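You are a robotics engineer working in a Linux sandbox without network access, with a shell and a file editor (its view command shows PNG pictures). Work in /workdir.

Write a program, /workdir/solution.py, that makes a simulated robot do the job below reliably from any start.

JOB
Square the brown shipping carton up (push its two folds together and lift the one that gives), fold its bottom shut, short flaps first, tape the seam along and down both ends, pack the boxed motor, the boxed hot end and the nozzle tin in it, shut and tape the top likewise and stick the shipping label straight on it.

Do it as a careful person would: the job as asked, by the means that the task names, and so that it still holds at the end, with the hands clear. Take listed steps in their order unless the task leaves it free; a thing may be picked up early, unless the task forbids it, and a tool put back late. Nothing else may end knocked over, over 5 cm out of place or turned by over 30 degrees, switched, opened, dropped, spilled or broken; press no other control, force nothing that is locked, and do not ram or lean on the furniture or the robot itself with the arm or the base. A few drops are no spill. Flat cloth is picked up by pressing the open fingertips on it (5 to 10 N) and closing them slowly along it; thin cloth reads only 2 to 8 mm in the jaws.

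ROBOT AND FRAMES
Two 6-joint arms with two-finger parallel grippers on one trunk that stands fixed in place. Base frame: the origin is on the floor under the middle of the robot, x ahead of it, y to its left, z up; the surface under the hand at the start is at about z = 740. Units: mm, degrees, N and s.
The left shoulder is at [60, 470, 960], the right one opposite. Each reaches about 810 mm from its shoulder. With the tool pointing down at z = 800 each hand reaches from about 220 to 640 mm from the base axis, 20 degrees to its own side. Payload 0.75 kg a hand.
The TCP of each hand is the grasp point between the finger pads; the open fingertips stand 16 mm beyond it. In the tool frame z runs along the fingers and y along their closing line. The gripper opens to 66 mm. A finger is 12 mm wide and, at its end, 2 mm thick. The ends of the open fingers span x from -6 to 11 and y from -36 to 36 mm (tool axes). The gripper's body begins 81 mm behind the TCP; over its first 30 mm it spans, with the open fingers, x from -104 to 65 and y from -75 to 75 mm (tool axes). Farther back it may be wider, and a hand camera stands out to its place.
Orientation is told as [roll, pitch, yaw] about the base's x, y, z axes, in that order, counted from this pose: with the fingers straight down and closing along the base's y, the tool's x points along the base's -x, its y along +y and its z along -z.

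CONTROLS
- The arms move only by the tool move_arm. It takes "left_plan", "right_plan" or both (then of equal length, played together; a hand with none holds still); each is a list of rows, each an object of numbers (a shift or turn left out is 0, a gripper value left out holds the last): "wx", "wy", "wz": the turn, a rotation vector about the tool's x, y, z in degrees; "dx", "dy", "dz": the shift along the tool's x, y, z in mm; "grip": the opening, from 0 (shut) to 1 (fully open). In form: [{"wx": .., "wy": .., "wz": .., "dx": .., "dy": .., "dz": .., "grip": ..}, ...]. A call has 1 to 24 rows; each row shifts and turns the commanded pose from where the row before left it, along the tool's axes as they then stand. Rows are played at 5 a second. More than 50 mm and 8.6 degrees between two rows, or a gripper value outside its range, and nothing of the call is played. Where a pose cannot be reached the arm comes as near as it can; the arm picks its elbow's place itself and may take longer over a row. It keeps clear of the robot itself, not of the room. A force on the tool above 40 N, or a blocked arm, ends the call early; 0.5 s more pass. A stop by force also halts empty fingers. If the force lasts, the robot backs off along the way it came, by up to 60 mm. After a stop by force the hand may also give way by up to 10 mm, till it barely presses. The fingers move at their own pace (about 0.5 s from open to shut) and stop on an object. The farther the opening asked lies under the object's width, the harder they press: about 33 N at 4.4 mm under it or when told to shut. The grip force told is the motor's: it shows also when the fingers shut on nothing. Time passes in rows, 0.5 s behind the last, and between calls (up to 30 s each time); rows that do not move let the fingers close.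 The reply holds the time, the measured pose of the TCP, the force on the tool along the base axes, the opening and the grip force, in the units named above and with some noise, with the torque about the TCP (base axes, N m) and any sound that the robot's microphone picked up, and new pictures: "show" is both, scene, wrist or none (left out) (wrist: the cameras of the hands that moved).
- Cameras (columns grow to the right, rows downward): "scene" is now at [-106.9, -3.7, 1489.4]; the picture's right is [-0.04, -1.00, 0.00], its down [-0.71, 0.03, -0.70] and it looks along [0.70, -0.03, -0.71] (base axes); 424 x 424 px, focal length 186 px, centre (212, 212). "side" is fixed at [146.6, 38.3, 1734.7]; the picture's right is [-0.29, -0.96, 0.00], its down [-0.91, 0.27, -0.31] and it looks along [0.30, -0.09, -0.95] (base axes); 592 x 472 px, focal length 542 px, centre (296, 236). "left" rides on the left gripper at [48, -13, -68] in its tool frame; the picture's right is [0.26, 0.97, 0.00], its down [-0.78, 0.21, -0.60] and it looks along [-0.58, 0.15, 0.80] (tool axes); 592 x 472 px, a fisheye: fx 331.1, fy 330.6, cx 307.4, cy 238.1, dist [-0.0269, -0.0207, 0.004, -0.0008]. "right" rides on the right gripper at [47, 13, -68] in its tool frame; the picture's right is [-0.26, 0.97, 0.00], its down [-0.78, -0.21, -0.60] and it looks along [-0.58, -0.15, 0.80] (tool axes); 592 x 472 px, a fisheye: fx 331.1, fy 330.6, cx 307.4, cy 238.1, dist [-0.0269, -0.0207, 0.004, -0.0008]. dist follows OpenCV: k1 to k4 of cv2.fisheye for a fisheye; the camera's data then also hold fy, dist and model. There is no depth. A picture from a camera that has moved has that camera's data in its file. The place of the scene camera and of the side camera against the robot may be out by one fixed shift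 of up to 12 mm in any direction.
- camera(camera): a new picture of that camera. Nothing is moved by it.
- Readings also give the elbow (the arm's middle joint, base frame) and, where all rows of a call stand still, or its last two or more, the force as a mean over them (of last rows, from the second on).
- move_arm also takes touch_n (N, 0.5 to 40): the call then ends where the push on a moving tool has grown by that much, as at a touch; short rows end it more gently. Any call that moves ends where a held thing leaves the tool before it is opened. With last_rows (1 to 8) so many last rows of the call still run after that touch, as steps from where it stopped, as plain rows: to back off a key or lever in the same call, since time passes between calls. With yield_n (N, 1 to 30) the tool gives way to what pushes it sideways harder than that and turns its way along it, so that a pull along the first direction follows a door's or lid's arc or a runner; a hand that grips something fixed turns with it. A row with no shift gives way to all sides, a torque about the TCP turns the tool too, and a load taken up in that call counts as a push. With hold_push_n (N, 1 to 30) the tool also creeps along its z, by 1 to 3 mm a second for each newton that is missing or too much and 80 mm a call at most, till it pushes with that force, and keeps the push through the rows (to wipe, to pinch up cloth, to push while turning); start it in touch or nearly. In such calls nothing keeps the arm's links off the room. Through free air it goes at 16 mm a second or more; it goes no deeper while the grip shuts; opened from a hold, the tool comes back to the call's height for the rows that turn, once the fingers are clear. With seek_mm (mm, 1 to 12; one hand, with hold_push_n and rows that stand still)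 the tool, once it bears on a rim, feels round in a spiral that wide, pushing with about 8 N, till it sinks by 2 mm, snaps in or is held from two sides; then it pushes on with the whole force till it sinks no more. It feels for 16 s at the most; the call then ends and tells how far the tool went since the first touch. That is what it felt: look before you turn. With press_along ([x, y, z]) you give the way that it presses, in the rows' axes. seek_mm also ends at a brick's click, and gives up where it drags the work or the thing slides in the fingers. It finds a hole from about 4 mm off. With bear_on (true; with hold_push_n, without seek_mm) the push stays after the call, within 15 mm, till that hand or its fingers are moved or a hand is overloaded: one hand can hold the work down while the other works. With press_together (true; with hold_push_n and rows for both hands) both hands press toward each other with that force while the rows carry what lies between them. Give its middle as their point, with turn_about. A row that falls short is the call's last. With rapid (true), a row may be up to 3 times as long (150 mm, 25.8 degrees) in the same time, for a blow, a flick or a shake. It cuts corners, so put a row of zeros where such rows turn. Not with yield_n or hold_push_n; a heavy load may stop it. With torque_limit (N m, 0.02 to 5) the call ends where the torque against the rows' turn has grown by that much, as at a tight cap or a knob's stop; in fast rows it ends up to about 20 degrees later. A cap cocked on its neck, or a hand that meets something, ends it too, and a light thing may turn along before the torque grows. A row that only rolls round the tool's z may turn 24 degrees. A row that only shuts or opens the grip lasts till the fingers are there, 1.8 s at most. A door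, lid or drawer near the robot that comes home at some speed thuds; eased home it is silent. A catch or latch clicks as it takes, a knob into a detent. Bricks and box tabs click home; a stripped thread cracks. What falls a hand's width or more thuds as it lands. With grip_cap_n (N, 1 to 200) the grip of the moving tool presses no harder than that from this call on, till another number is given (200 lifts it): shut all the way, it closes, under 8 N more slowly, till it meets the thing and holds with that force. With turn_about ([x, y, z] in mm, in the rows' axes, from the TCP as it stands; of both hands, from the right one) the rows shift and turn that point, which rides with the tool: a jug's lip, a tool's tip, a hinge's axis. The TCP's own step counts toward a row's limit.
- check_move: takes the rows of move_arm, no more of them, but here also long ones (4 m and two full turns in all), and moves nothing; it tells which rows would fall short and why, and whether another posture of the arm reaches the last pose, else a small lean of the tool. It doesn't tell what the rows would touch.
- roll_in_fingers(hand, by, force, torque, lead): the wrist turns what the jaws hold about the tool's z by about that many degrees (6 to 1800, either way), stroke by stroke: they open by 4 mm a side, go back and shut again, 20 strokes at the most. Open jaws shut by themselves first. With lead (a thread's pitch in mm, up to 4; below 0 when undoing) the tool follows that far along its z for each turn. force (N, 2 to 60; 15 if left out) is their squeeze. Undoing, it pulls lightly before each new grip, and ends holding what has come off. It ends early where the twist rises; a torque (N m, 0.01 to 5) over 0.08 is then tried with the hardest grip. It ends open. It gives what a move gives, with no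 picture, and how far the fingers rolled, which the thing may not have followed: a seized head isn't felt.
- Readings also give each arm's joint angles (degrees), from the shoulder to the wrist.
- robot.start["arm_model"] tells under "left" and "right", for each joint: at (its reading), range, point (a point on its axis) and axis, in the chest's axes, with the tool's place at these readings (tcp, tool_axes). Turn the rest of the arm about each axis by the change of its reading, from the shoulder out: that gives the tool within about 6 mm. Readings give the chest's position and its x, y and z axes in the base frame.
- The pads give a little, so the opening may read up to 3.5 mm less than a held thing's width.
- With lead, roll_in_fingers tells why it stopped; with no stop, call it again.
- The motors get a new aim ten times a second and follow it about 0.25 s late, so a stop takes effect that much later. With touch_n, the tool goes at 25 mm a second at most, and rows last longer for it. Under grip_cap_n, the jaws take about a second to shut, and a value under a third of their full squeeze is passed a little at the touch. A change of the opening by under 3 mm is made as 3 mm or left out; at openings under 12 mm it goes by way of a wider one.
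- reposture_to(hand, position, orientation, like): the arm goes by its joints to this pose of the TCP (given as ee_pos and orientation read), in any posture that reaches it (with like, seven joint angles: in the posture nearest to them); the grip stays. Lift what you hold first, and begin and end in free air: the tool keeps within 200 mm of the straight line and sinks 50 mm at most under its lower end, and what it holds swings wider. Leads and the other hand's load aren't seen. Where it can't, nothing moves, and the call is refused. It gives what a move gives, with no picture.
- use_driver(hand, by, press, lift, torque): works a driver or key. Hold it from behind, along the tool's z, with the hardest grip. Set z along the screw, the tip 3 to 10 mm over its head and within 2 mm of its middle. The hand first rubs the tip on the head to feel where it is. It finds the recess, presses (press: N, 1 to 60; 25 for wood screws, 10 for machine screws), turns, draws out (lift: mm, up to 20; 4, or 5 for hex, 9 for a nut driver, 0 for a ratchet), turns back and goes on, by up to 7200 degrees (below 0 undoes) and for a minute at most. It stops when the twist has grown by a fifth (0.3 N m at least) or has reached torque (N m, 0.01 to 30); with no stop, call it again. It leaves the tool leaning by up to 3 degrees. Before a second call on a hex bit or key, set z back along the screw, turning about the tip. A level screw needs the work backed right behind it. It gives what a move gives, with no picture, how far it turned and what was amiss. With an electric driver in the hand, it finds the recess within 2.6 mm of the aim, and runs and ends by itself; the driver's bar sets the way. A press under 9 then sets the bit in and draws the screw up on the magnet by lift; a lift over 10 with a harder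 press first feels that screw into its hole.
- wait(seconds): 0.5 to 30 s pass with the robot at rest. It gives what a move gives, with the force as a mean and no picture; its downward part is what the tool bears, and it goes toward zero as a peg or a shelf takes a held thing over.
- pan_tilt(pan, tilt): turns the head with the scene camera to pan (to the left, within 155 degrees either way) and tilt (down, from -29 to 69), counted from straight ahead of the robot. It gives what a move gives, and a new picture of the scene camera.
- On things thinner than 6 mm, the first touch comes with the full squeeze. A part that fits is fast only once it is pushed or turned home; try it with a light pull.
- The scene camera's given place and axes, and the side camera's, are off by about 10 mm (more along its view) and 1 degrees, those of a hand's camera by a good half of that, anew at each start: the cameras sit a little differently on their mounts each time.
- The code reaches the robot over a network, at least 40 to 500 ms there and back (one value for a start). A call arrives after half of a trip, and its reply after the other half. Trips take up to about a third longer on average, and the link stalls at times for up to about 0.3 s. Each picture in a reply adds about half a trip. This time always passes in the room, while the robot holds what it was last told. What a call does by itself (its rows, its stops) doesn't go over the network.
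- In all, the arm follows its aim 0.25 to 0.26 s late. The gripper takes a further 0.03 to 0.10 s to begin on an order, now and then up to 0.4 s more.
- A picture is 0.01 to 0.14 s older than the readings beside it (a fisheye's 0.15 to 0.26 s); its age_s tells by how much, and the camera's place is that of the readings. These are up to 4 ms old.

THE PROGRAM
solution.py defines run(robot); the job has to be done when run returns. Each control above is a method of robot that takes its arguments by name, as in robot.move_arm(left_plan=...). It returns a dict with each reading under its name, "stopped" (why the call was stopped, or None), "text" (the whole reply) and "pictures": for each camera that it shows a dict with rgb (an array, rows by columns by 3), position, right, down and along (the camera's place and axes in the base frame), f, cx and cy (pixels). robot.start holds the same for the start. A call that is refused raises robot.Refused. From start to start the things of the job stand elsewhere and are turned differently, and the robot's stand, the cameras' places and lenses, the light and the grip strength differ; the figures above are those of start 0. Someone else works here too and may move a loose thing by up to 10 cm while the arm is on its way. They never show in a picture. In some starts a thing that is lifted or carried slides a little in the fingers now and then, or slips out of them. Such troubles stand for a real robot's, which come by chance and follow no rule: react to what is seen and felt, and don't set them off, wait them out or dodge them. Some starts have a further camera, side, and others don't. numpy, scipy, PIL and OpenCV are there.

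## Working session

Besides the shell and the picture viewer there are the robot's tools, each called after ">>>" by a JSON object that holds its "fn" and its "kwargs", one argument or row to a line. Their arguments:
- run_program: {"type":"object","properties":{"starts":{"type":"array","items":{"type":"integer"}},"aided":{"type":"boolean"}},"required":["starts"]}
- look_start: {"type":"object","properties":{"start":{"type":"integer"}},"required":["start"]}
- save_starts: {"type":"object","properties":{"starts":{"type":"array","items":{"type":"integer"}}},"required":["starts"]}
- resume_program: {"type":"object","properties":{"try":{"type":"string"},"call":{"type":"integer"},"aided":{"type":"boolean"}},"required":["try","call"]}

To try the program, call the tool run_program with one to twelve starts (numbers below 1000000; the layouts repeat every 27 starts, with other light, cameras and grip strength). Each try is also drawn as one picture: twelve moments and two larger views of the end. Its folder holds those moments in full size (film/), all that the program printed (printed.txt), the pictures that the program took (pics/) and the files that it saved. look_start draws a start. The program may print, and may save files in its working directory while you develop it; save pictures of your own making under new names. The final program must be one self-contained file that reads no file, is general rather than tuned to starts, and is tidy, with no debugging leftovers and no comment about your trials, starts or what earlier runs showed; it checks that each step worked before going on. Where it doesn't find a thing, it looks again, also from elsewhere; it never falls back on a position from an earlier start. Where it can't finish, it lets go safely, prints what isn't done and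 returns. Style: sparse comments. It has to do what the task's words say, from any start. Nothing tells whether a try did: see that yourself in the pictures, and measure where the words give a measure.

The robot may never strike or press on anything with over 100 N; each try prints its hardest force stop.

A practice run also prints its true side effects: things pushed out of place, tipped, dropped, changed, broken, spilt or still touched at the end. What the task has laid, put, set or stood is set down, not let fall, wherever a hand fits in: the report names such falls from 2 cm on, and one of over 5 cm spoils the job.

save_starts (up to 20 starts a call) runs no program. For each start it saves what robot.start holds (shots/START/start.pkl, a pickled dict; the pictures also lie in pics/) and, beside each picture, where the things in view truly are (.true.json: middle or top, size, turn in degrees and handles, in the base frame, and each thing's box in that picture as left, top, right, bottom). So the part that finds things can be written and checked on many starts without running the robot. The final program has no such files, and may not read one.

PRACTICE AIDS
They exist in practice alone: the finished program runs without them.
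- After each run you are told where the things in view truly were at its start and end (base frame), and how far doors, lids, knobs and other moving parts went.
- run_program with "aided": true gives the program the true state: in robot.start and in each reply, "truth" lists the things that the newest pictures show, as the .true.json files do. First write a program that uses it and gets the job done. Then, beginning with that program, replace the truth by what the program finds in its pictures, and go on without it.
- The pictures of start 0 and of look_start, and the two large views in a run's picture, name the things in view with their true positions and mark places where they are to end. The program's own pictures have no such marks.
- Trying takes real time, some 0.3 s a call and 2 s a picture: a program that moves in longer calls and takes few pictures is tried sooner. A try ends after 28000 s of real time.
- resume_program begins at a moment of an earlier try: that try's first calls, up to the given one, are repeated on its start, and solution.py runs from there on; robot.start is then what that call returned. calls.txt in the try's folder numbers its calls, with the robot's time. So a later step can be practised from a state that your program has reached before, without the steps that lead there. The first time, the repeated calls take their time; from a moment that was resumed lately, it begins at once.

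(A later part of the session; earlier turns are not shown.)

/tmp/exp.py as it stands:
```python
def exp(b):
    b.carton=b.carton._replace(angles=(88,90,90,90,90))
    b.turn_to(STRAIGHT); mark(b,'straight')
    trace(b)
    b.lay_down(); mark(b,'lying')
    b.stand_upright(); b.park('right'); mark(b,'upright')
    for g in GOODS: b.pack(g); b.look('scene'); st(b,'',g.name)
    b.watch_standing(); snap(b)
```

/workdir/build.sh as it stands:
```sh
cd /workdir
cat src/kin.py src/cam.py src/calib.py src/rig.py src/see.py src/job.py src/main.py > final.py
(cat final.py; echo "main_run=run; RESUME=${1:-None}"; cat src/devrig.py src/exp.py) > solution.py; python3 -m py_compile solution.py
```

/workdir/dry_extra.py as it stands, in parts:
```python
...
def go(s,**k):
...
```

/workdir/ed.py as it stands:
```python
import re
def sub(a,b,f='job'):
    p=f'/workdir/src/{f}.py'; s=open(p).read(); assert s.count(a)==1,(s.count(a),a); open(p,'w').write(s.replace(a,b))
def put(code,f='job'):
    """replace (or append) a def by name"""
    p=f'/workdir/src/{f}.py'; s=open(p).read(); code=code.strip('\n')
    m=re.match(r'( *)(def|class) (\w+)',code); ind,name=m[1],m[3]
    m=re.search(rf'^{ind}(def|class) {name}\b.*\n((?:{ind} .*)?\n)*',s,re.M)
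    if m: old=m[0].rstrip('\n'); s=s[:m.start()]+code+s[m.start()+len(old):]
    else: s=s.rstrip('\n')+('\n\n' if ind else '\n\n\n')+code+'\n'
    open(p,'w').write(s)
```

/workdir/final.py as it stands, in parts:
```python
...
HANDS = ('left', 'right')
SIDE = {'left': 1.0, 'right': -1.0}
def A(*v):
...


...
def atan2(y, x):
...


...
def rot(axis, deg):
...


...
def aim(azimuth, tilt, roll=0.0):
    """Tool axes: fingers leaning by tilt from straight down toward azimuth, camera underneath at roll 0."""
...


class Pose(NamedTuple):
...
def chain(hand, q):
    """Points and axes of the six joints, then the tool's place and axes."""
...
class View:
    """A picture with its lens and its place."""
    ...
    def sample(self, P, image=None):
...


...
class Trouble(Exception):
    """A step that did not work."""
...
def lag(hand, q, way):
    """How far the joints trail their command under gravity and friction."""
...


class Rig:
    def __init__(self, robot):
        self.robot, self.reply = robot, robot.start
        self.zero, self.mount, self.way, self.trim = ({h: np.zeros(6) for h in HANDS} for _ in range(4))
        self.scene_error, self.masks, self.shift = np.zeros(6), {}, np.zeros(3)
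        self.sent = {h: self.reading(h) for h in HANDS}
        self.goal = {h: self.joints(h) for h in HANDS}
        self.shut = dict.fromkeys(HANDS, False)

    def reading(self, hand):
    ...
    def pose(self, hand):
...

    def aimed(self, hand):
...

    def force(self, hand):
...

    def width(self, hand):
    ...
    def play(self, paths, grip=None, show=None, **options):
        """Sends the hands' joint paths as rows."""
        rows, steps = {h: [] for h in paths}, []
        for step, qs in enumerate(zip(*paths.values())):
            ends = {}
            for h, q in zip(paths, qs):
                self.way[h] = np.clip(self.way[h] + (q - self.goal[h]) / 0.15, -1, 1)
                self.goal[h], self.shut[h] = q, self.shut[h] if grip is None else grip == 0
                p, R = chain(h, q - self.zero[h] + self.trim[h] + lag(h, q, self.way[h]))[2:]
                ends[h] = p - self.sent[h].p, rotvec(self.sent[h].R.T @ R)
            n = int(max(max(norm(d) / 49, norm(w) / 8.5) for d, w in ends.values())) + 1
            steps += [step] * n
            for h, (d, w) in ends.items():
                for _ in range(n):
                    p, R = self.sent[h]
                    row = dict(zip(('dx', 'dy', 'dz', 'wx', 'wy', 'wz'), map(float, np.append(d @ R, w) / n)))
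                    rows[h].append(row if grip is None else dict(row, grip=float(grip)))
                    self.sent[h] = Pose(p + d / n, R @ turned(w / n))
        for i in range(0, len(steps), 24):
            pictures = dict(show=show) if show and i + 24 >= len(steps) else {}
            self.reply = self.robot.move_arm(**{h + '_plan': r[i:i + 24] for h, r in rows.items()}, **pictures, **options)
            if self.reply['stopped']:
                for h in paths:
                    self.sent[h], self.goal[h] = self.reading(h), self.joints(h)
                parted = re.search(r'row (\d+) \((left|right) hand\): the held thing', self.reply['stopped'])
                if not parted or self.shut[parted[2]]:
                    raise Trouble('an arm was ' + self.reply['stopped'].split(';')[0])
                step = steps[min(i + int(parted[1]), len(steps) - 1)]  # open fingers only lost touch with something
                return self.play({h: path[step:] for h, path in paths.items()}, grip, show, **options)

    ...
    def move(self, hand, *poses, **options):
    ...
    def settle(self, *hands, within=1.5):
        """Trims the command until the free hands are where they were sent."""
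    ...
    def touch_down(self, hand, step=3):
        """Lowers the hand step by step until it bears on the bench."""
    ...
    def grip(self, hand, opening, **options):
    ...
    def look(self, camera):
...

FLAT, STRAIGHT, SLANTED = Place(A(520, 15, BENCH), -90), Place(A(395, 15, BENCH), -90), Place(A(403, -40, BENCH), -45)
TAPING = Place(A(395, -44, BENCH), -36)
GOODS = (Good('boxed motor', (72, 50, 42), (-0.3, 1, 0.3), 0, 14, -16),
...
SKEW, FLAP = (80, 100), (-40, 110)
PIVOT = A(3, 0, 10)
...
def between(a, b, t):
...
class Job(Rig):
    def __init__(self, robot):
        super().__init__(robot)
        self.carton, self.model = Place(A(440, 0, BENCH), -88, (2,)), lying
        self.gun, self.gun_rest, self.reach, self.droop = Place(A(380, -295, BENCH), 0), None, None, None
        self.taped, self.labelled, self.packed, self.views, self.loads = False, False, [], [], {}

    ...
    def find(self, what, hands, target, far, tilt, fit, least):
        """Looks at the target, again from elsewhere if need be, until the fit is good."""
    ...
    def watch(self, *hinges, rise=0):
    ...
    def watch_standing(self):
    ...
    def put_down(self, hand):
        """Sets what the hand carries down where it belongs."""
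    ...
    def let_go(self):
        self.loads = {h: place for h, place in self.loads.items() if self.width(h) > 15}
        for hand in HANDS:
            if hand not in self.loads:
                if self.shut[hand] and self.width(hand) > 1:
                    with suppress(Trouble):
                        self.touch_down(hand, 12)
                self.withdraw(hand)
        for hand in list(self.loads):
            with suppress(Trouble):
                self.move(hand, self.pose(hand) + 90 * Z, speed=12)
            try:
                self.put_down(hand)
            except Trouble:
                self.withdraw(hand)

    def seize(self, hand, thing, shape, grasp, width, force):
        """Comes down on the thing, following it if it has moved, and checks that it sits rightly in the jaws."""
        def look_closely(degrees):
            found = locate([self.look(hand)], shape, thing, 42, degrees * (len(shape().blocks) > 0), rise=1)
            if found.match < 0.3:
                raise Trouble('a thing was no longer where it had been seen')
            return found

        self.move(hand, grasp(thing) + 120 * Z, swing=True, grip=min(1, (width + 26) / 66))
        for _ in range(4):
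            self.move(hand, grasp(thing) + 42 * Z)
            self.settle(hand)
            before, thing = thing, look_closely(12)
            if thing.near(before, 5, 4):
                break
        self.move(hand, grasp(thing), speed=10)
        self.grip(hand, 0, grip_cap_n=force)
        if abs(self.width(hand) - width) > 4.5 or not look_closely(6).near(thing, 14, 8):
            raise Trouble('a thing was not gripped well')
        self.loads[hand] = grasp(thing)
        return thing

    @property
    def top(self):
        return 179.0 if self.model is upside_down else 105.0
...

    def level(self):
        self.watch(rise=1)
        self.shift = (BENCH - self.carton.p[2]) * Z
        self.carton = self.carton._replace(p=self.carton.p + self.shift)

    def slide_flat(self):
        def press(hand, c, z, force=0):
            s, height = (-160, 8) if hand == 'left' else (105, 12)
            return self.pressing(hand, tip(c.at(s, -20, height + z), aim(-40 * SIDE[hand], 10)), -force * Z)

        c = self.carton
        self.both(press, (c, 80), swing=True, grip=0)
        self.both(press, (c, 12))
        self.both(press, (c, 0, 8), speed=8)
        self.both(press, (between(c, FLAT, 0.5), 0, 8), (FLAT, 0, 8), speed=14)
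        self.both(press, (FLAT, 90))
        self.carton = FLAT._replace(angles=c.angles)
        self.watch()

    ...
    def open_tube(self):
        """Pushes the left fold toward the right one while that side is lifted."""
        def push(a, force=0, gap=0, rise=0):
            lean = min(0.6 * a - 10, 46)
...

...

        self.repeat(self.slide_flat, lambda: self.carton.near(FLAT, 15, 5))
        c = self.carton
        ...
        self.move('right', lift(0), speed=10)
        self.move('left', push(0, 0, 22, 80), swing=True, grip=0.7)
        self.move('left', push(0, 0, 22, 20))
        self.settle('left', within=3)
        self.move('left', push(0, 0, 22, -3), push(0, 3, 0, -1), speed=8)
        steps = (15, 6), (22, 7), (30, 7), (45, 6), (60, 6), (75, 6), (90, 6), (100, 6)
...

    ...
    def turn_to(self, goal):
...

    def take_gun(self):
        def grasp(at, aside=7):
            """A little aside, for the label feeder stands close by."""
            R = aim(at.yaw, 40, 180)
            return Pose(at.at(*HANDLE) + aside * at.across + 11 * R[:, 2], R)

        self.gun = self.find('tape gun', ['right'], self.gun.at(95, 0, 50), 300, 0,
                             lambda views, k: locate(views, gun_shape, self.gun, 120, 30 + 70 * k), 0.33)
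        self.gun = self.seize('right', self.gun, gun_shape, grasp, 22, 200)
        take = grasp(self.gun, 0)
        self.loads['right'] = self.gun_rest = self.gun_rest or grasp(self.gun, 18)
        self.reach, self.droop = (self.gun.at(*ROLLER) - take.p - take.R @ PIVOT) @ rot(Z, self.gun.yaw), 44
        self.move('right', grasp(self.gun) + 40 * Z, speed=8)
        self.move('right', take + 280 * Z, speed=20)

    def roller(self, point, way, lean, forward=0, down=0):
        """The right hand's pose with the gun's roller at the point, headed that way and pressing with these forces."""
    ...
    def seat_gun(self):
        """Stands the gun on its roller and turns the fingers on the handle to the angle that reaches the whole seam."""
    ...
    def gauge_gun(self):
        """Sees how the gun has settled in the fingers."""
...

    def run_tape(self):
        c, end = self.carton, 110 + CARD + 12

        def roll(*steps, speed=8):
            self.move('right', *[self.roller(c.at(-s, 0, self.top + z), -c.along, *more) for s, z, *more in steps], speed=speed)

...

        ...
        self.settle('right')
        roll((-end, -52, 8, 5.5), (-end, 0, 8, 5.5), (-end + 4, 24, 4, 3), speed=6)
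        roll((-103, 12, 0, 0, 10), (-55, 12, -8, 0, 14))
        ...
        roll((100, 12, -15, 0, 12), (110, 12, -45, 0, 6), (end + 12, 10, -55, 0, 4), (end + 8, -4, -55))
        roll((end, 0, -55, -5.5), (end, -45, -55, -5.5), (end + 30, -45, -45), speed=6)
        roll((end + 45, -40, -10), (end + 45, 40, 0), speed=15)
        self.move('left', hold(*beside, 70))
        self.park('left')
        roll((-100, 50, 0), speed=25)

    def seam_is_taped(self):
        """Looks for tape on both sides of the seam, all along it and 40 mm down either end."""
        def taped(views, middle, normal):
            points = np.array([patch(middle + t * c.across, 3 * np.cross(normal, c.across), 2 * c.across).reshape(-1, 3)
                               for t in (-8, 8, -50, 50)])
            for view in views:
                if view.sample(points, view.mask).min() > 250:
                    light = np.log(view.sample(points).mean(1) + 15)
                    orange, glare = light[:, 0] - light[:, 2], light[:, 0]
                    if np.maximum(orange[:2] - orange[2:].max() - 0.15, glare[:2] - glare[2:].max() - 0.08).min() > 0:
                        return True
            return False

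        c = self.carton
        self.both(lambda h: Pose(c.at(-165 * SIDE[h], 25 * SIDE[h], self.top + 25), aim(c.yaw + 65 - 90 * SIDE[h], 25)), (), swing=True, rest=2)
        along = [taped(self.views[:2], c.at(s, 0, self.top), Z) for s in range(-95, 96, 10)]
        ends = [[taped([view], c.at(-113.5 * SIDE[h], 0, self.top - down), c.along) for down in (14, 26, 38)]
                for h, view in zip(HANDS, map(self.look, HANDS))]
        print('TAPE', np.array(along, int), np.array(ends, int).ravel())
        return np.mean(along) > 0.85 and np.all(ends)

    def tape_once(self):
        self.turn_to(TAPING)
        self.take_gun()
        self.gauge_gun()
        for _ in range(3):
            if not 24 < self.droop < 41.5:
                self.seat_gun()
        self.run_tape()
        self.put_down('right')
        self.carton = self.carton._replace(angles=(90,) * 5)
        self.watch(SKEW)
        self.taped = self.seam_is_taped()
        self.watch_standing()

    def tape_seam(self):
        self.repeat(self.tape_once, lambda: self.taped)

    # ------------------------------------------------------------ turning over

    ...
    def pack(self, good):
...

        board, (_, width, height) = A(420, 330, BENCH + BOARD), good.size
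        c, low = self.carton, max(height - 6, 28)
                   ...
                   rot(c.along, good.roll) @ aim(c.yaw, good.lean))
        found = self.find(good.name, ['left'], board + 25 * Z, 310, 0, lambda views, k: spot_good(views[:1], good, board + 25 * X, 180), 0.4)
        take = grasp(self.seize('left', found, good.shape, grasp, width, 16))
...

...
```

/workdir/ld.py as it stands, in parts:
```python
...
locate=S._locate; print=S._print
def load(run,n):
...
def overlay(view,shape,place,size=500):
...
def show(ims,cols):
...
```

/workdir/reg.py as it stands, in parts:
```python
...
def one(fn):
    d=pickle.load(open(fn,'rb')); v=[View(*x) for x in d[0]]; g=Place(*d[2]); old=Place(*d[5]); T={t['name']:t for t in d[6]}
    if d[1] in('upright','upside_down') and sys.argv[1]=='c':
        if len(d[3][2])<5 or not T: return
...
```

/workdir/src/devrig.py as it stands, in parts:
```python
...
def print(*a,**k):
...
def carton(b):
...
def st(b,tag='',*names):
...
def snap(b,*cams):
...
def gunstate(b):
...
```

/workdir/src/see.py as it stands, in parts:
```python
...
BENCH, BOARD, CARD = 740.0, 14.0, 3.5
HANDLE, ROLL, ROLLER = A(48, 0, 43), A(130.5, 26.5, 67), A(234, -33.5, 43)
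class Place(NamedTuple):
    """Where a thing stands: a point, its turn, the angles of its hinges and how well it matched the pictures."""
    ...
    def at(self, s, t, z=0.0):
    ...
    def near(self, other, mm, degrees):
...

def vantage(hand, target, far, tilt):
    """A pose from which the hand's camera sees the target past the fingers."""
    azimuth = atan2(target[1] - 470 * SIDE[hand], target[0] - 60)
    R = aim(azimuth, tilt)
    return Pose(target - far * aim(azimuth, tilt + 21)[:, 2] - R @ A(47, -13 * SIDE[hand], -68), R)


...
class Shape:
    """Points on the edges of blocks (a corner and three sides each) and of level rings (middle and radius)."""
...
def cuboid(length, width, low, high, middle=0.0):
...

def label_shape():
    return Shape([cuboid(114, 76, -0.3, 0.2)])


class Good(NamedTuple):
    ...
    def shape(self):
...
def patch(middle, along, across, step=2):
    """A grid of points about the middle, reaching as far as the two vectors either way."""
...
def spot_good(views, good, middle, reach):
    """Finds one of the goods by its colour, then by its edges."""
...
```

View /workdir/v/a.jpg

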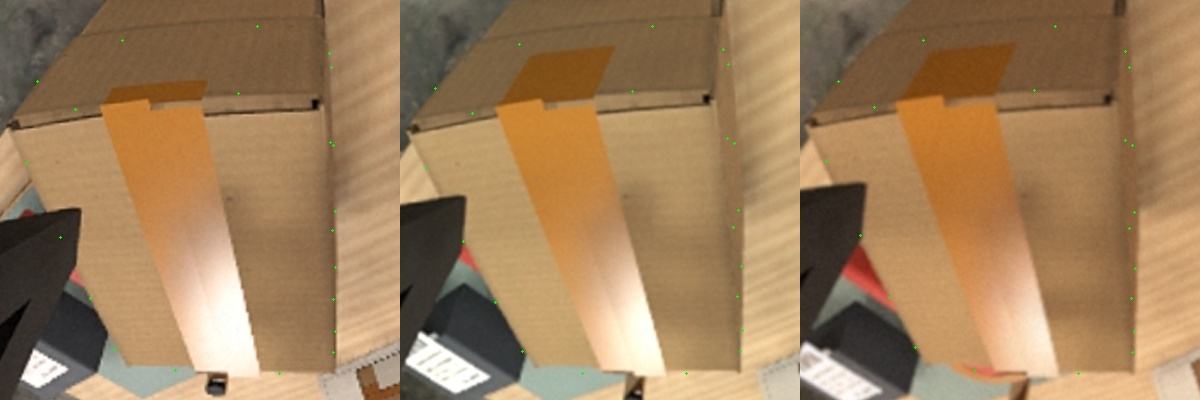

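```bash
cd /workdir && grep MARK runs/099_start15/log.txt | tr '\n' ' '; sed -n 186,204p runs/099_start15/calls.txt | awk '{printf "%s:%s ",$1,$2}'; echo; cat > /tmp/t.py <<'E'
from ld import *
L=pickle.load(open('runs/099_start15/log.pkl','rb'))
i=[k for k,l in enumerate(L) if l[0]=='roll'][0]
print([(l[0],l[1][0]) for l in L[i:i+12]])
vs,m,g,a,k,f,T=load('099_start15',182)
show([overlay(vs[0],m(),f,700)],1)
E
./py /tmp/t.py
```

```text
MARK survey 15 MARK slide_flat 30 MARK open_tube 67 MARK square_up 80 MARK fold_shut 144 MARK end 360 186:426.4 187:427.2 188:428.1 189:428.9 190:434.3 191:435.5 192:439.6 193:444.4 194:446.2 195:451.8 196:457.2 197:458.6 198:464.0 199:465.8 200:470.2 201:471.6 202:476.2 203:479.0 204:484.5 
[('roll', 'r'), ('settle', 'r'), ('settle', 'r'), ('settle', 'r'), ('roll', 'r'), ('roll', 'r'), ('run_tape', 'l'), ('run_tape', 'l'), ('roll', 'r'), ('roll', 'r'), ('roll', 'r'), ('run_tape', 'l')]
```

View /workdir/v/a.jpg

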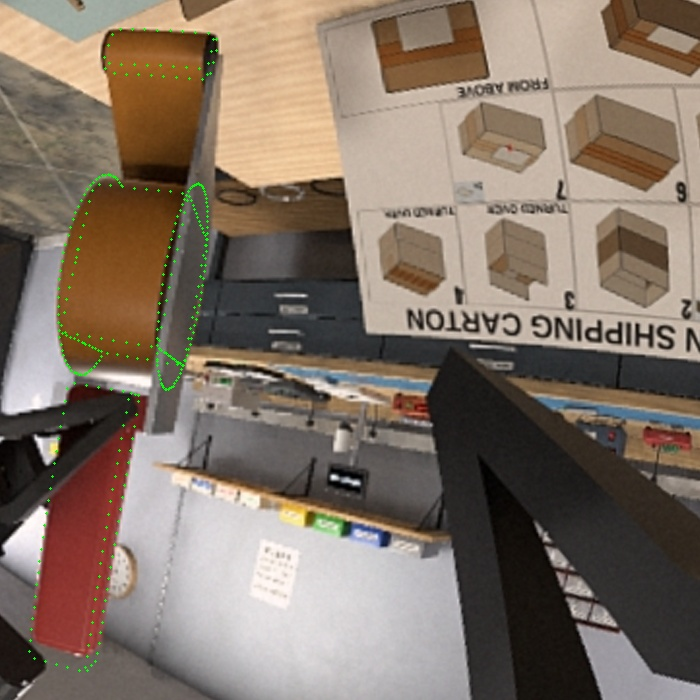

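```bash
cd /workdir && cp runs/099_start15/mark_144.pkl runs/099_start15/mark_194.pkl; cp src/exp_all.py src/exp.py; cat >> src/exp.py <<'E'
def restore(b,run,upto):
    L=pickle.load(open(f'/workdir/runs/{run}/log.pkl','rb'))
    for who,h,goal,way,trim,*_ in L[:upto(L)]:
        b.goal[h],b.way[h],b.trim[h]=goal,way,trim
        b.sent[h]=Pose(*chain(h,goal-b.zero[h]+trim+lag(h,goal,way))[2:])
    b.reply=b.robot.start
def exp(b):
    self=b
    restore(b,'099_start15',lambda L:[k for k,l in enumerate(L) if l[0]=='roll'][3])
    ld=lambda n:Place(*pickle.load(open(f'/workdir/runs/099_start15/loc_{n}.pkl','rb'))[5])
    b.carton=c=ld(153); found=ld(182); end=125.5
    b.reach,b.droop=found.p @ rot(Z, found.yaw) @ rot(X, -90) + ROLLER - HANDLE, 34-found.yaw
    print('reach',b.reach,b.droop)
    def roll(*steps, speed=8):
        self.move('right', *[self.roller(c.at(-s, 0, self.top + z), -c.along, *more) for s, z, *more in steps], speed=speed)
        snap(b,'scene'); gunstate(b); st(b,steps[-1])
    roll((-50,12,-8,0,14))
    roll((100, 12, -15, 0, 12), (110, 12, -45, 0, 6), (end + 12, 10, -55, 0, 4), (end + 8, -4, -55))
    roll((end, 0, -55, -5.5),speed=6)
    for z in (-15,-30,-45): roll((end, z, -55, -5.5),speed=6)
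    snap(b,'left','right')
    for f in (-7,-9): roll((end, -45, -55, f),speed=6)
    roll((end, -45, -63, -7),speed=6)
    snap(b,'left','right')
E
sh build.sh "('099_start15',194)"
```

```text
(no output)
```

>>> {"fn": "resume_program", "kwargs": {
  "try": "099_start15",
  "call": 194,
  "aided": true
}}

```text
start 15: the program ran to its end; ended at 472 s after 24 calls; force stops 0; side effects: ct gun is still touched; carton back bottom is still touched; picture: runs/100_start15/film.png
truly, at the start (base frame, mm): brown shipping carton middle [437.0, 82.0, 742.0], turned -81.0 degrees; boxed motor middle [560.0, 342.0, 775.0], turned -87.0 degrees; brown shipping carton inside top [393.0, 75.0, 818.0], turned -81.0 degrees; boxed hot end middle [468.0, 346.0, 769.0], turned -96.0 degrees; nozzle tin middle [378.0, 345.0, 766.0], turned -92.0 degrees; shipping label middle [407.0, -402.0, 829.0], turned -92.0 degrees; brown shipping carton back bottom flap middle [373.0, -80.0, 751.0], turned to 0.0 degrees (shut 90.0, open 0.0); brown shipping carton back wall middle [461.0, -66.0, 751.0], turned to 178.0 degrees (shut 90.0, open 0.0); order board middle [470.0, 346.0, 747.0], turned -92.0 degrees; brown shipping carton front bottom flap middle [349.0, 68.0, 742.0], turned to 0.0 degrees (shut 90.0, open 0.0); brown shipping carton left bottom flap middle [347.0, 103.0, 748.0], turned to 0.0 degrees (shut 90.0, open 0.0); red tape gun middle [473.0, -255.0, 783.0], turned 0.0 degrees; brown shipping carton back top flap middle [548.0, -52.0, 751.0], turned to 0.0 degrees (shut 90.0, open 0.0); brown shipping carton left wall middle [431.0, 117.0, 748.0], turned to 2.0 degrees (shut 90.0, open 0.0); grey work t-shirt middle [522.0, 632.0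, 784.0], its own corners (two of the hem, then the upper outer ends) [[428.0, 624.0, 743.0], [532.0, 651.0, 742.0], [441.0, 504.0, 752.0], [453.0, 692.0, 741.0]], the middle of its top edge [632.0, 600.0, 745.0], 12% lying open; brown shipping carton front top flap middle [525.0, 96.0, 742.0], turned to 0.0 degrees (shut 90.0, open 0.0)
truly, at the end (base frame, mm): brown shipping carton middle [346.0, -104.0, 866.0], turned -36.0 degrees; boxed motor middle [560.0, 342.0, 775.0], turned -87.0 degrees; brown shipping carton inside top [391.0, -42.0, 911.0], turned -36.0 degrees; boxed hot end middle [468.0, 346.0, 769.0], turned -96.0 degrees; nozzle tin middle [378.0, 345.0, 766.0], turned -92.0 degrees; shipping label middle [407.0, -402.0, 829.0], turned -92.0 degrees; brown shipping carton back bottom flap middle [419.0, -15.0, 917.0], turned to 90.3 degrees (shut 90.0, open 0.0); red tape gun middle [230.0, 73.0, 972.0], turned -48.0 degrees; brown shipping carton back wall middle [442.0, 16.0, 866.0], turned to 92.5 degrees (shut 90.0, open 0.0); brown shipping carton left bottom flap middle [334.0, -2.0, 913.0], turned to 90.0 degrees (shut 90.0, open 0.0); brown shipping carton front bottom flap middle [368.0, -73.0, 917.0], turned to 90.3 degrees (shut 90.0, open 0.0); brown shipping carton left wall middle [304.0, 22.0, 866.0], turned to 87.5 degrees (shut 90.0, open 0.0); brown shipping carton back top flap middle [442.0, 15.0, 778.0], turned to 0.4 degrees (shut 90.0, open 0.0); brown shipping carton left top flap middle [303.0, 23.0, 782.0], turned to -1.2 degrees (shut 90.0, open 0.0); brown shipping carton front top flap middle [346.0, -104.0, 778.0], turned to 0.1 degrees (shut 90.0, open 0.0); order board middle [470.0, 346.0, 747.0], turned -92.0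 degrees
truly, parts that move: brown shipping carton back bottom flap turns from 90 (shut) to 0 (open) degrees: 0 at the start, -22.9 to 90.4 on the way, 90.3 at the end; brown shipping carton back wall turns from 90 (shut) to 0 (open) degrees: 178 at the start, 45 to 178 on the way, 92.5 at the end; brown shipping carton front bottom flap turns from 90 (shut) to 0 (open) degrees: 0 at the start, -3.7 to 90.4 on the way, 90.3 at the end; brown shipping carton left bottom flap turns from 90 (shut) to 0 (open) degrees: 0 at the start, -0.6 to 156 on the way, 90 at the end; brown shipping carton back top flap turns from 90 (shut) to 0 (open) degrees: 0 at the start, -3.6 to 4.7 on the way, 0.4 at the end; brown shipping carton left wall turns from 90 (shut) to 0 (open) degrees: 2 at the start, 2 to 135 on the way, 87.5 at the end; brown shipping carton front top flap turns from 90 (shut) to 0 (open) degrees: 0 at the start, -4.7 to 5.8 on the way, 0.1 at the end; brown shipping carton left top flap turns from 90 (shut) to 0 (open) degrees: 0 at the start, -1.3 to 0 on the way, -1.2 at the end
cpu 1
```

```bash
cd /workdir; cut -c1-190 runs/100_start15/log.txt; ls runs/100_start15/pics/*.png | xargs -n1 basename | tr '\n' ' '
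```

```text
reach [168.57 -33.5   12.41] 33.6153738951588
 gun t33 sk0 reach[172 -32 16] F[6 2 15] q3=91 swz[-60 -12 11] T (-50, 12, -8, 0, 14) bb=90 bt=3 fb=90 ft=-2 lb=90 a=88 c[395 -41 866] l-37/0 hz-1.00
  TEXT 197 heard: rip, rip, rip, rip
  TEXT 198 heard: rip
 gun t33 sk0 reach[171 -31 16] F[-2 11 -3] q3=69 swz[135 -11 -11] T (133.5, -4, -55) bb=90 fb=90 lb=90 a=88 c[394 -42 866] l-37/-0 hz-1.00
  TEXT 201 heard: rip
 gun t30 sk8 reach[173 -32 17] F[-5 18 -5] q3=71 swz[127 -19 -26] T (125.5, 0, -55, -5.5) bb=90 fb=90 lb=90 a=88 c[394 -42 866] l-37/0 hz-1.00
 gun t30 sk8 reach[173 -32 17] F[-5 4 0] q3=72 swz[127 -19 -36] T (125.5, -15, -55, -5.5) bb=90 fb=90 lb=90 a=88 c[394 -42 866] l-37/0 hz-1.00
 gun t31 sk8 reach[173 -32 17] F[-5 4 0] q3=74 swz[127 -18 -50] T (125.5, -30, -55, -5.5) bb=90 fb=90 lb=90 a=88 c[394 -42 866] l-37/0 hz-1.00
 gun t30 sk9 reach[173 -32 17] F[-5 3 -1] q3=75 swz[127 -20 -65] T (125.5, -45, -55, -5.5) bb=90 fb=90 lb=90 a=88 c[394 -42 866] l-37/0 hz-1.00
  TEXT 211 heard: snap
 gun t29 sk11 reach[173 -32 17] F[-5 1 -1] q3=75 swz[128 -23 -70] T (125.5, -45, -55, -7) bb=90 fb=90 lb=90 a=88 c[394 -42 866] l-37/-0 hz-1.00
 gun t28 sk12 reach[174 -33 17] F[-6 3 -2] q3=75 swz[129 -22 -71] T (125.5, -45, -55, -9) bb=90 fb=90 lb=90 a=88 c[394 -44 866] l-36/0 hz-1.00
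 gun t27 sk13 reach[173 -33 18] F[-3 -8 -2] q3=71 swz[129 -23 -77] T (125.5, -45, -63, -7) bb=90 fb=90 lb=90 a=88 c[394 -44 866] l-36/0 hz-1.00
MARK end 218
cpu 1
233_scene.png 237_scene.png 239_scene.png 241_scene.png 243_scene.png 245_scene.png 246_left.png 247_right.png 249_scene.png 251_scene.png 253_scene.png 254_left.png 255_right.png 
```

```bash
cd /workdir && P=runs/100_start15/pics; cat > /tmp/t.py <<'E'
import cv2,numpy as np
P='runs/100_start15/pics/'
a=[cv2.imread(P+f) for f in ('246_left.png','247_right.png')]
b=[cv2.resize(cv2.imread(P+f)[190:290,130:255],(592,472),interpolation=cv2.INTER_CUBIC) for f in ('237_scene.png','245_scene.png')]
cv2.imwrite('v/a.jpg',cv2.resize(np.vstack([np.hstack(a),np.hstack(b)]),None,fx=.85,fy=.85))
E
./py /tmp/t.py; ls runs/100_start15/film | tail -4
```

```text
08_369s.png
09_460s.png
10_466s.png
11_472s.png
```

View /workdir/v/a.jpg

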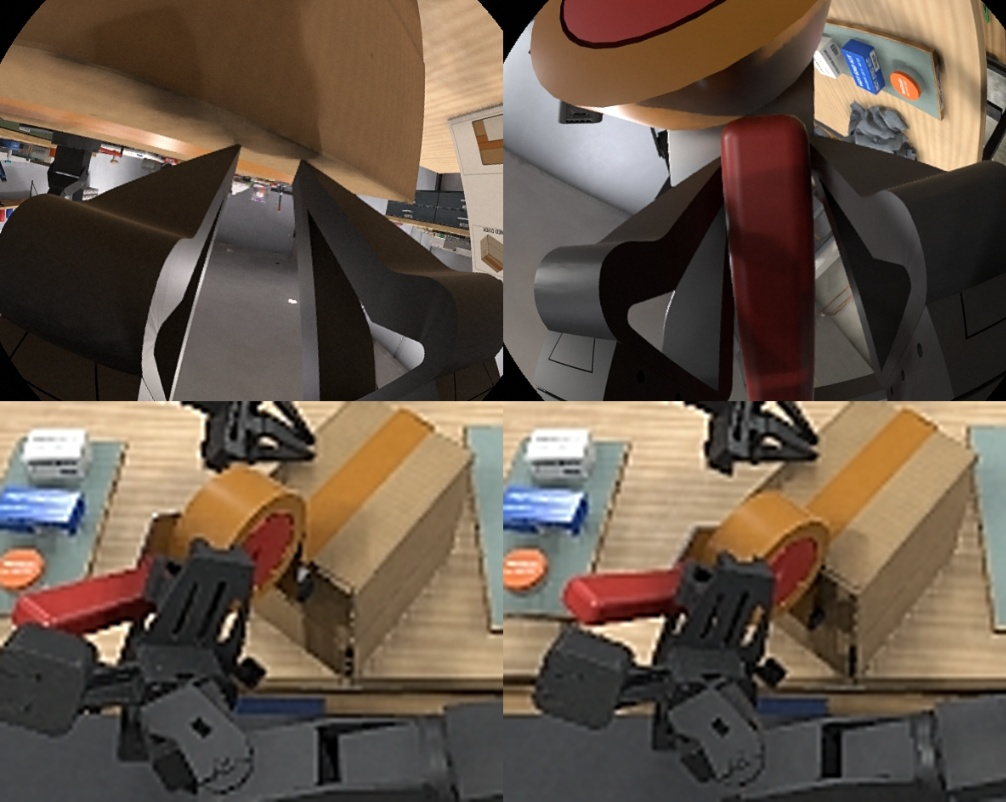

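```bash
cd /workdir
cat > /tmp/e.py <<'E'
from ed import *
# sounds
sub("""        self.shut = dict.fromkeys(HANDS, False)
""","""        self.shut, self.heard = dict.fromkeys(HANDS, False), ''
""",f='rig')
sub("""            if self.reply['stopped']:
""","""            self.heard += ''.join(re.findall('heard:(.*)', self.reply['text']))
            if self.reply['stopped']:
""",f='rig')
put('''    def touch_down(self, hand, step=3, most=27):
        """Lowers the hand step by step until it bears on something."""
        free = np.inf
        for _ in range(most // step):
            self.move(hand, self.aimed(hand) - step * Z)
            free = min(self.force(hand)[2], free + 1)
            if self.force(hand)[2] > min(free + 6, 20):
                return
        raise Trouble('the bench was not felt')
''',f='rig')
sub("self.touch_down(hand, 12)","self.touch_down(hand, 5, 150)")
# flat place
sub("FLAT, STRAIGHT, SLANTED = Place(A(520, 15, BENCH), -90), Place(A(395, 15, BENCH), -90), Place(A(403, -40, BENCH), -45)\nTAPING = Place(A(395, -44, BENCH), -36)",
    "STRAIGHT, SLANTED, TAPING = Place(A(395, 15, BENCH), -90), Place(A(403, -40, BENCH), -45), Place(A(395, -44, BENCH), -36)")
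sub("""        self.taped, self.labelled,""","""        self.board, self.flat = Place(A(445, 330, BENCH), -90), Place(A(520, 15, BENCH), -90)
        self.taped, self.labelled,""")
put('''    def level(self):
        """Finds the bench's height, and room to open the carton beside the board with the goods."""
        self.watch(rise=1)
        self.shift = (BENCH - self.carton.p[2]) * Z
        self.carton = self.carton._replace(p=self.carton.p + self.shift)
        self.board = self.find('order board', ['left'], self.board.p, 380, 0,
                               lambda views, k: locate(views, board_shape, self.board, 100, 25), 0.3)
        room = (self.flat.at(-190, -12) - self.board.at(75, 0)) @ self.board.along
        self.flat = self.flat._replace(p=self.flat.at(np.clip(40 - room, 0, 35), 0))
''')
sub("between(c, FLAT, 0.5), 0, 8), (FLAT, 0, 8)","between(c, self.flat, 0.5), 0, 8), (self.flat, 0, 8)")
sub("(FLAT, 90))\n        self.carton = FLAT._replace","(self.flat, 90))\n        self.carton = self.flat._replace")
sub("self.carton.near(FLAT, 15, 5)","self.carton.near(self.flat, 15, 5) and self.carton.p[1] < self.flat.p[1] + 9")
sub("push(0, 0, 22, 80)","push(0, 0, 19, 80)"); sub("push(0, 0, 22, 20)","push(0, 0, 19, 20)"); sub("push(0, 0, 22, -3)","push(0, 0, 19, -3)")
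sub("""def label_shape():""","""def board_shape():
    return Shape([cuboid(150, 280, 0, BOARD)], spacing=12)


def label_shape():""",f='see')
sub("board, (_, width, height) = A(420, 330, BENCH + BOARD), good.size","board, (_, width, height) = self.board.at(0, 0, BOARD), good.size")
sub("board + 25 * Z, 310, 0, lambda views, k: spot_good(views[:1], good, board + 25 * X, 180)","board + A(-25, 0, 25), 310, 0, lambda views, k: spot_good(views[:1], good, board, 180)")
# seize
put('''    def seize(self, hand, thing, shape, grasp, width, force):
        """Comes down on the thing, following it if it has moved, and checks that it sits rightly in the jaws."""
        def look_closely(degrees):
            return locate([self.look(hand)], shape, thing, 42, degrees * (len(shape().blocks) > 0), rise=1)

        opening = min(1, (width + 26) / 66)
        self.move(hand, grasp(thing) + 42 * Z - 90 * grasp(thing).R[:, 2], swing=True, grip=opening)
        for _ in range(4):
            self.move(hand, grasp(thing) + 42 * Z, speed=20)
            self.settle(hand)
            before, thing = thing, look_closely(12)
            if thing.match < 0.3:
                raise Trouble('a thing was no longer where it had been seen')
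            if thing.near(before, 5, 4):
                break
        self.move(hand, grasp(thing), speed=10)
        self.grip(hand, 0, grip_cap_n=force)
        held = look_closely(6)
        if abs(self.width(hand) - width) > 4.5 or held.match < 0.3 or abs((held.p - thing.p) @ self.pose(hand).R[:, 0]) > 13:
            self.grip(hand, opening, grip_cap_n=200)
            raise Trouble('a thing was not gripped well')
        self.loads[hand] = grasp(thing)
        return thing
''')
put('''    def take_gun(self):
        def grasp(at, aside=0 if self.gun_rest else 7):
            """A little aside, for the label feeder stands close by."""
            R = aim(min(at.yaw, bearing('right', at.at(*HANDLE)) - 7), 40, 180)
            return Pose(at.at(*HANDLE) + aside * at.across + 11 * R[:, 2], R)

        self.gun = self.find('tape gun', ['right'], self.gun.at(95, 0, 50), 300, 0,
                             lambda views, k: locate(views, gun_shape, self.gun, 120, 30 + 70 * k), 0.33)
        self.gun = self.seize('right', self.gun, gun_shape, grasp, 22, 200)
        take = grasp(self.gun, 0)
        self.loads['right'] = self.gun_rest = self.gun_rest or grasp(self.gun, 16)
        self.reach, self.droop = (self.gun.at(*ROLLER) - take.p - take.R @ PIVOT) @ rot(Z, self.gun.yaw), 44
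        self.move('right', grasp(self.gun) + 40 * Z, speed=8)
        self.move('right', take + 42 * Z - 90 * take.R[:, 2], take + 280 * Z, speed=20)
''')
sub('''def vantage(hand, target, far, tilt):''','''def bearing(hand, target):
    return atan2(target[1] - 470 * SIDE[hand], target[0] - 60)


def vantage(hand, target, far, tilt):''',f='see')
sub("    azimuth = atan2(target[1] - 470 * SIDE[hand], target[0] - 60)\n","    azimuth = bearing(hand, target)\n",f='see')
# taping
sub("roll((-end, -52, 8, 5.5), (-end, 0, 8, 5.5),","roll((-end, -52, 8, 5), (-end, 0, 8, 6.5),")
sub("""        roll((end, 0, -55, -5.5), (end, -45, -55, -5.5), (end + 30, -45, -45), speed=6)
        roll((end + 45, -40, -10),""","""        roll((end, 0, -58, -4), (end, -45, -58, -8), speed=6, rest=1)
        whole = 'snap' not in self.heard
        roll((end + 30, -45, -45), speed=6)
        roll((end + 45, -40, -10),""")
sub("""        def roll(*steps, speed=8):
            self.move('right', *[self.roller(c.at(-s, 0, self.top + z), -c.along, *more) for s, z, *more in steps], speed=speed)""",
"""        def roll(*steps, speed=8, rest=0):
            self.move('right', *[self.roller(c.at(-s, 0, self.top + z), -c.along, *more) for s, z, *more in steps], speed=speed, rest=rest)""")
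sub("""    def run_tape(self):
        c, end = self.carton, 110 + CARD + 12
""",'''    def run_tape(self):
        """Rolls up one end, along the seam and down the other, and tells whether the strip stayed whole."""
        c, end, self.heard = self.carton, 110 + CARD + 12, \'\'
''')
sub("""        roll((-100, 50, 0), speed=25)
""","""        roll((-100, 50, 0), speed=25)
        return whole
""")
put('''    def tape_once(self):
        self.turn_to(TAPING)
        self.take_gun()
        self.gauge_gun()
        for _ in range(3):
            if not 24 < self.droop < 41.5:
                self.seat_gun()
        self.carton = self.find('carton', ['left'], self.carton.at(0, 0, 110), 390, 20, lambda views, k: locate(
            views, self.model, self.carton, 110, 20), 0.25)
        if not self.carton.near(TAPING, 22, 6):
            raise Trouble('the carton has moved')
        whole = self.run_tape()
        self.put_down('right')
        self.carton = self.carton._replace(angles=(90,) * 5)
        self.watch(SKEW)
        self.taped = self.seam_is_taped() and whole
        self.watch_standing()
''')
E
./py /tmp/e.py; cp src/exp.py src/exp_tape15.py; cp src/exp_all.py src/exp.py; sh build.sh; ./py dry.py | tail -8
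cat > /tmp/t.py <<'E'
from ld import *
import glob
def feats(view,c,middle,normal):
    points = np.array([patch(middle + t * c.across, 3 * np.cross(normal, c.across), 2 * c.across).reshape(-1, 3) for t in (-7, 7, -50, 50)])
    if view.sample(points, view.mask).min() <= 250: return np.nan
    l=np.log(view.sample(points).mean(1) + 15); d=l[:2]-l[2:].mean(0)
    return (d[:,0].clip(0)+np.abs(d[:,0]-d[:,2])).min()
pos,neg=[],[]
for fn in glob.glob('runs/099*/loc_*.pkl'):
    d=pickle.load(open(fn,'rb'))
    if d[1]=='upside_down' and len(d[3][2])==1 and d[5][2][1]==90:
        vs=[View(*x) for x in d[0]][:2]; c=Place(*d[5])
        pos.append([np.nanmax([feats(v,c,c.at(s,0,179),Z) for v in vs]) for s in range(-95,96,10)])
        neg.append([feats(vs[0],c,c.at(-113.5,0,z),c.along) for z in (90,100,110,50,30)])
pos,neg=np.array(pos),np.array(neg)
print(pos.shape,np.nanpercentile(pos,[0,1,5,50]),np.nanpercentile(neg,[50,90,100]),np.isnan(pos).sum())
E
./py /tmp/t.py
```

```text
TAPE [0 1 0 0 0 0 0 0 0 0 0 0 0 0 1 0 0 1 1 0] [0 0 0 0 0 1]
NEAR fold_short_flaps:1028 left 11 [11. 36. 16.] 0 1
NEAR fold_short_flaps:1028 right 11 [ 11. -36.  16.] 0 1
WARN turn_carton:992 right 1 [262 -222 1003] [51 14 127 36 12 -48]
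TAPE [0 0 0 0 0 0 0 0 0 0 0 0 0 0 0 0 0 0 0 0] [0 0 0 0 0 0]
The carton is packed, taped and labelled.
cpu 4
dry ok
(27, 20) [0.16 0.2  0.27 0.55] [0.01 0.03 0.04] 5/tmp/t.py:13: RuntimeWarning: All-NaN axis encountered
  pos.append([np.nanmax([feats(v,c,c.at(s,0,179),Z) for v in vs]) for s in range(-95,96,10)])
```

```bash
cd /workdir && cat > /tmp/e.py <<'E'
from ed import *
put('''    def seam_is_taped(self):
        """Looks for tape, deeper in colour or shinier than the card, on both sides of the seam and down either end."""
        def taped(view, middle, normal):
            points = np.array([patch(middle + t * c.across, 3 * np.cross(normal, c.across), 2 * c.across).reshape(-1, 3)
                               for t in (-7, 7, -50, 50)])
            light = np.log(view.sample(points).mean(1) + 15)
            red, _, blue = (light[:2] - light[2:].mean(0)).T
            return view.sample(points, view.mask).min() > 250 and min(red.clip(0) + np.abs(red - blue)) > 0.1

        def facing_end(hand, k):
            return Pose(c.at(-165 * k, 25 * k, self.top + 25), aim(c.yaw + 65 - 90 * k, 25))

        c = self.carton
        self.go(**{h: facing_end(h, SIDE[h]) for h in HANDS}, swing=True, rest=2)
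        views = [self.look(h) for h in HANDS]
        along = [any(taped(view, c.at(s, 0, self.top), Z) for view in self.views[:2] + views) for s in range(-95, 96, 10)]
        ends = [taped(view, c.at(-113.5 * SIDE[h], 0, self.top - down), c.along) for h, view in zip(HANDS, views) for down in (14, 26, 38)]
        print('TAPE', np.array(along, int), np.array(ends, int), [max([0] + [d for d in range(10, 90, 2) if taped(view, c.at(-113.5 * SIDE[h], 0, self.top - d), c.along)]) for h, view in zip(HANDS, views)])
        return np.mean(along) > 0.85 and all(ends)
''')
sub("def facing_end(hand, k):","def facing_end(k):"); sub("facing_end(h, SIDE[h])","facing_end(SIDE[h])")
E
./py /tmp/e.py; cat >> src/exp.py <<'E'
_sit=Job.seam_is_taped
Job.seam_is_taped=lambda s:_sit(s) or True
E
sh build.sh; ./py dry.py | tail -3; cat dry_extra.py | head -30
cat > sm.sh <<'E'
# sm.sh NNN : short summary of a batch
for d in /workdir/runs/$1_*; do echo "== ${d##*_}: $(grep MARK $d/log.txt | awk '{printf "%s:%s ",substr($2,1,4),$3}')"; grep -hE "TAPE|TROUBLE|STOP|DEVERR|thud|FAIL" $d/log.txt | sed -E 's/([01]) /\1/g; s/_run_[a-z_]*:[0-9]*//g' | cut -c1-150 | head -${2:-8}; done
E
```

```text
The carton is packed, taped and labelled.
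cpu 4
dry ok
S.gunstate=lambda b:None
S.spot_good=lambda v,g,m,r:S.Place(S.A(dict(m=570,e=480,t=340)[g.name.split()[-1][0]],350,754),-70,(),1)
_sz=S.Job.seize
def sz(s,h,t,sh,g,w,f):
    s.width=lambda h:w
    return _sz(s,h,t,sh,g,w,f)
S.Job.seize=sz
_tb=S.Job.take_back_flap
def tb(s):
    s.width=lambda h:2.5
    return _tb(s)
S.Job.take_back_flap=tb
S.Rig.take_command=lambda *a,**k:None
KEY=np.array([[x,y,16] for x in(-6,11) for y in(-36,36)]+[[0,y,-75] for y in(-75,-40,0,40,75)]+[[58,0,-62],[47,0,-53]]+[[x,y,z] for x in(-107,-63) for y in(-20,20) for z in(-96,-134)]+[[0,0,-150],[0,0,-200]],float)
def gap(s,h,q):
    c=s.carton; B=s.model(*c.angles[:1 if s.model in(S.lying,S.on_side) else 5]).blocks; p,R=s.at(h,q); P=(p+KEY@R.T-c.p)@S.rot(S.Z,c.yaw)
    u=(P-B[:,:1])@np.linalg.inv(B[:,1:]); d=np.linalg.norm((u-np.clip(u,0,1))@B[:,1:],axis=-1); return d.min(),d.min(0).argmin()
_go=S.Rig.go; _pl=S.Rig.play; SW=[0]
def go(s,**k):
    SW[0]=k.get('swing'); return _go(s,**k)
def play(s,paths,**k):
    if SW[0]:
        for h,qs in paths.items():
            d=[gap(s,h,q) for q in qs]; i=int(np.argmin([x[0] for x in d]))
            if d[i][0]<18: print('NEAR',[f'{f.name}:{f.lineno}' for f in traceback.extract_stack() if f.name not in('go','both','move','play','grip','park','g','find','watch','watch_standing')][-1],h,round(d[i][0]),KEY[d[i][1]],i,len(qs))
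    SW[0]=0; return _pl(s,paths,**k)
S.Rig.go=go; S.Rig.play=play
def sv(s): s.masks={h:None for h in S.HANDS}
S.Job.survey=sv
_st=S.Job.seam_is_taped
```

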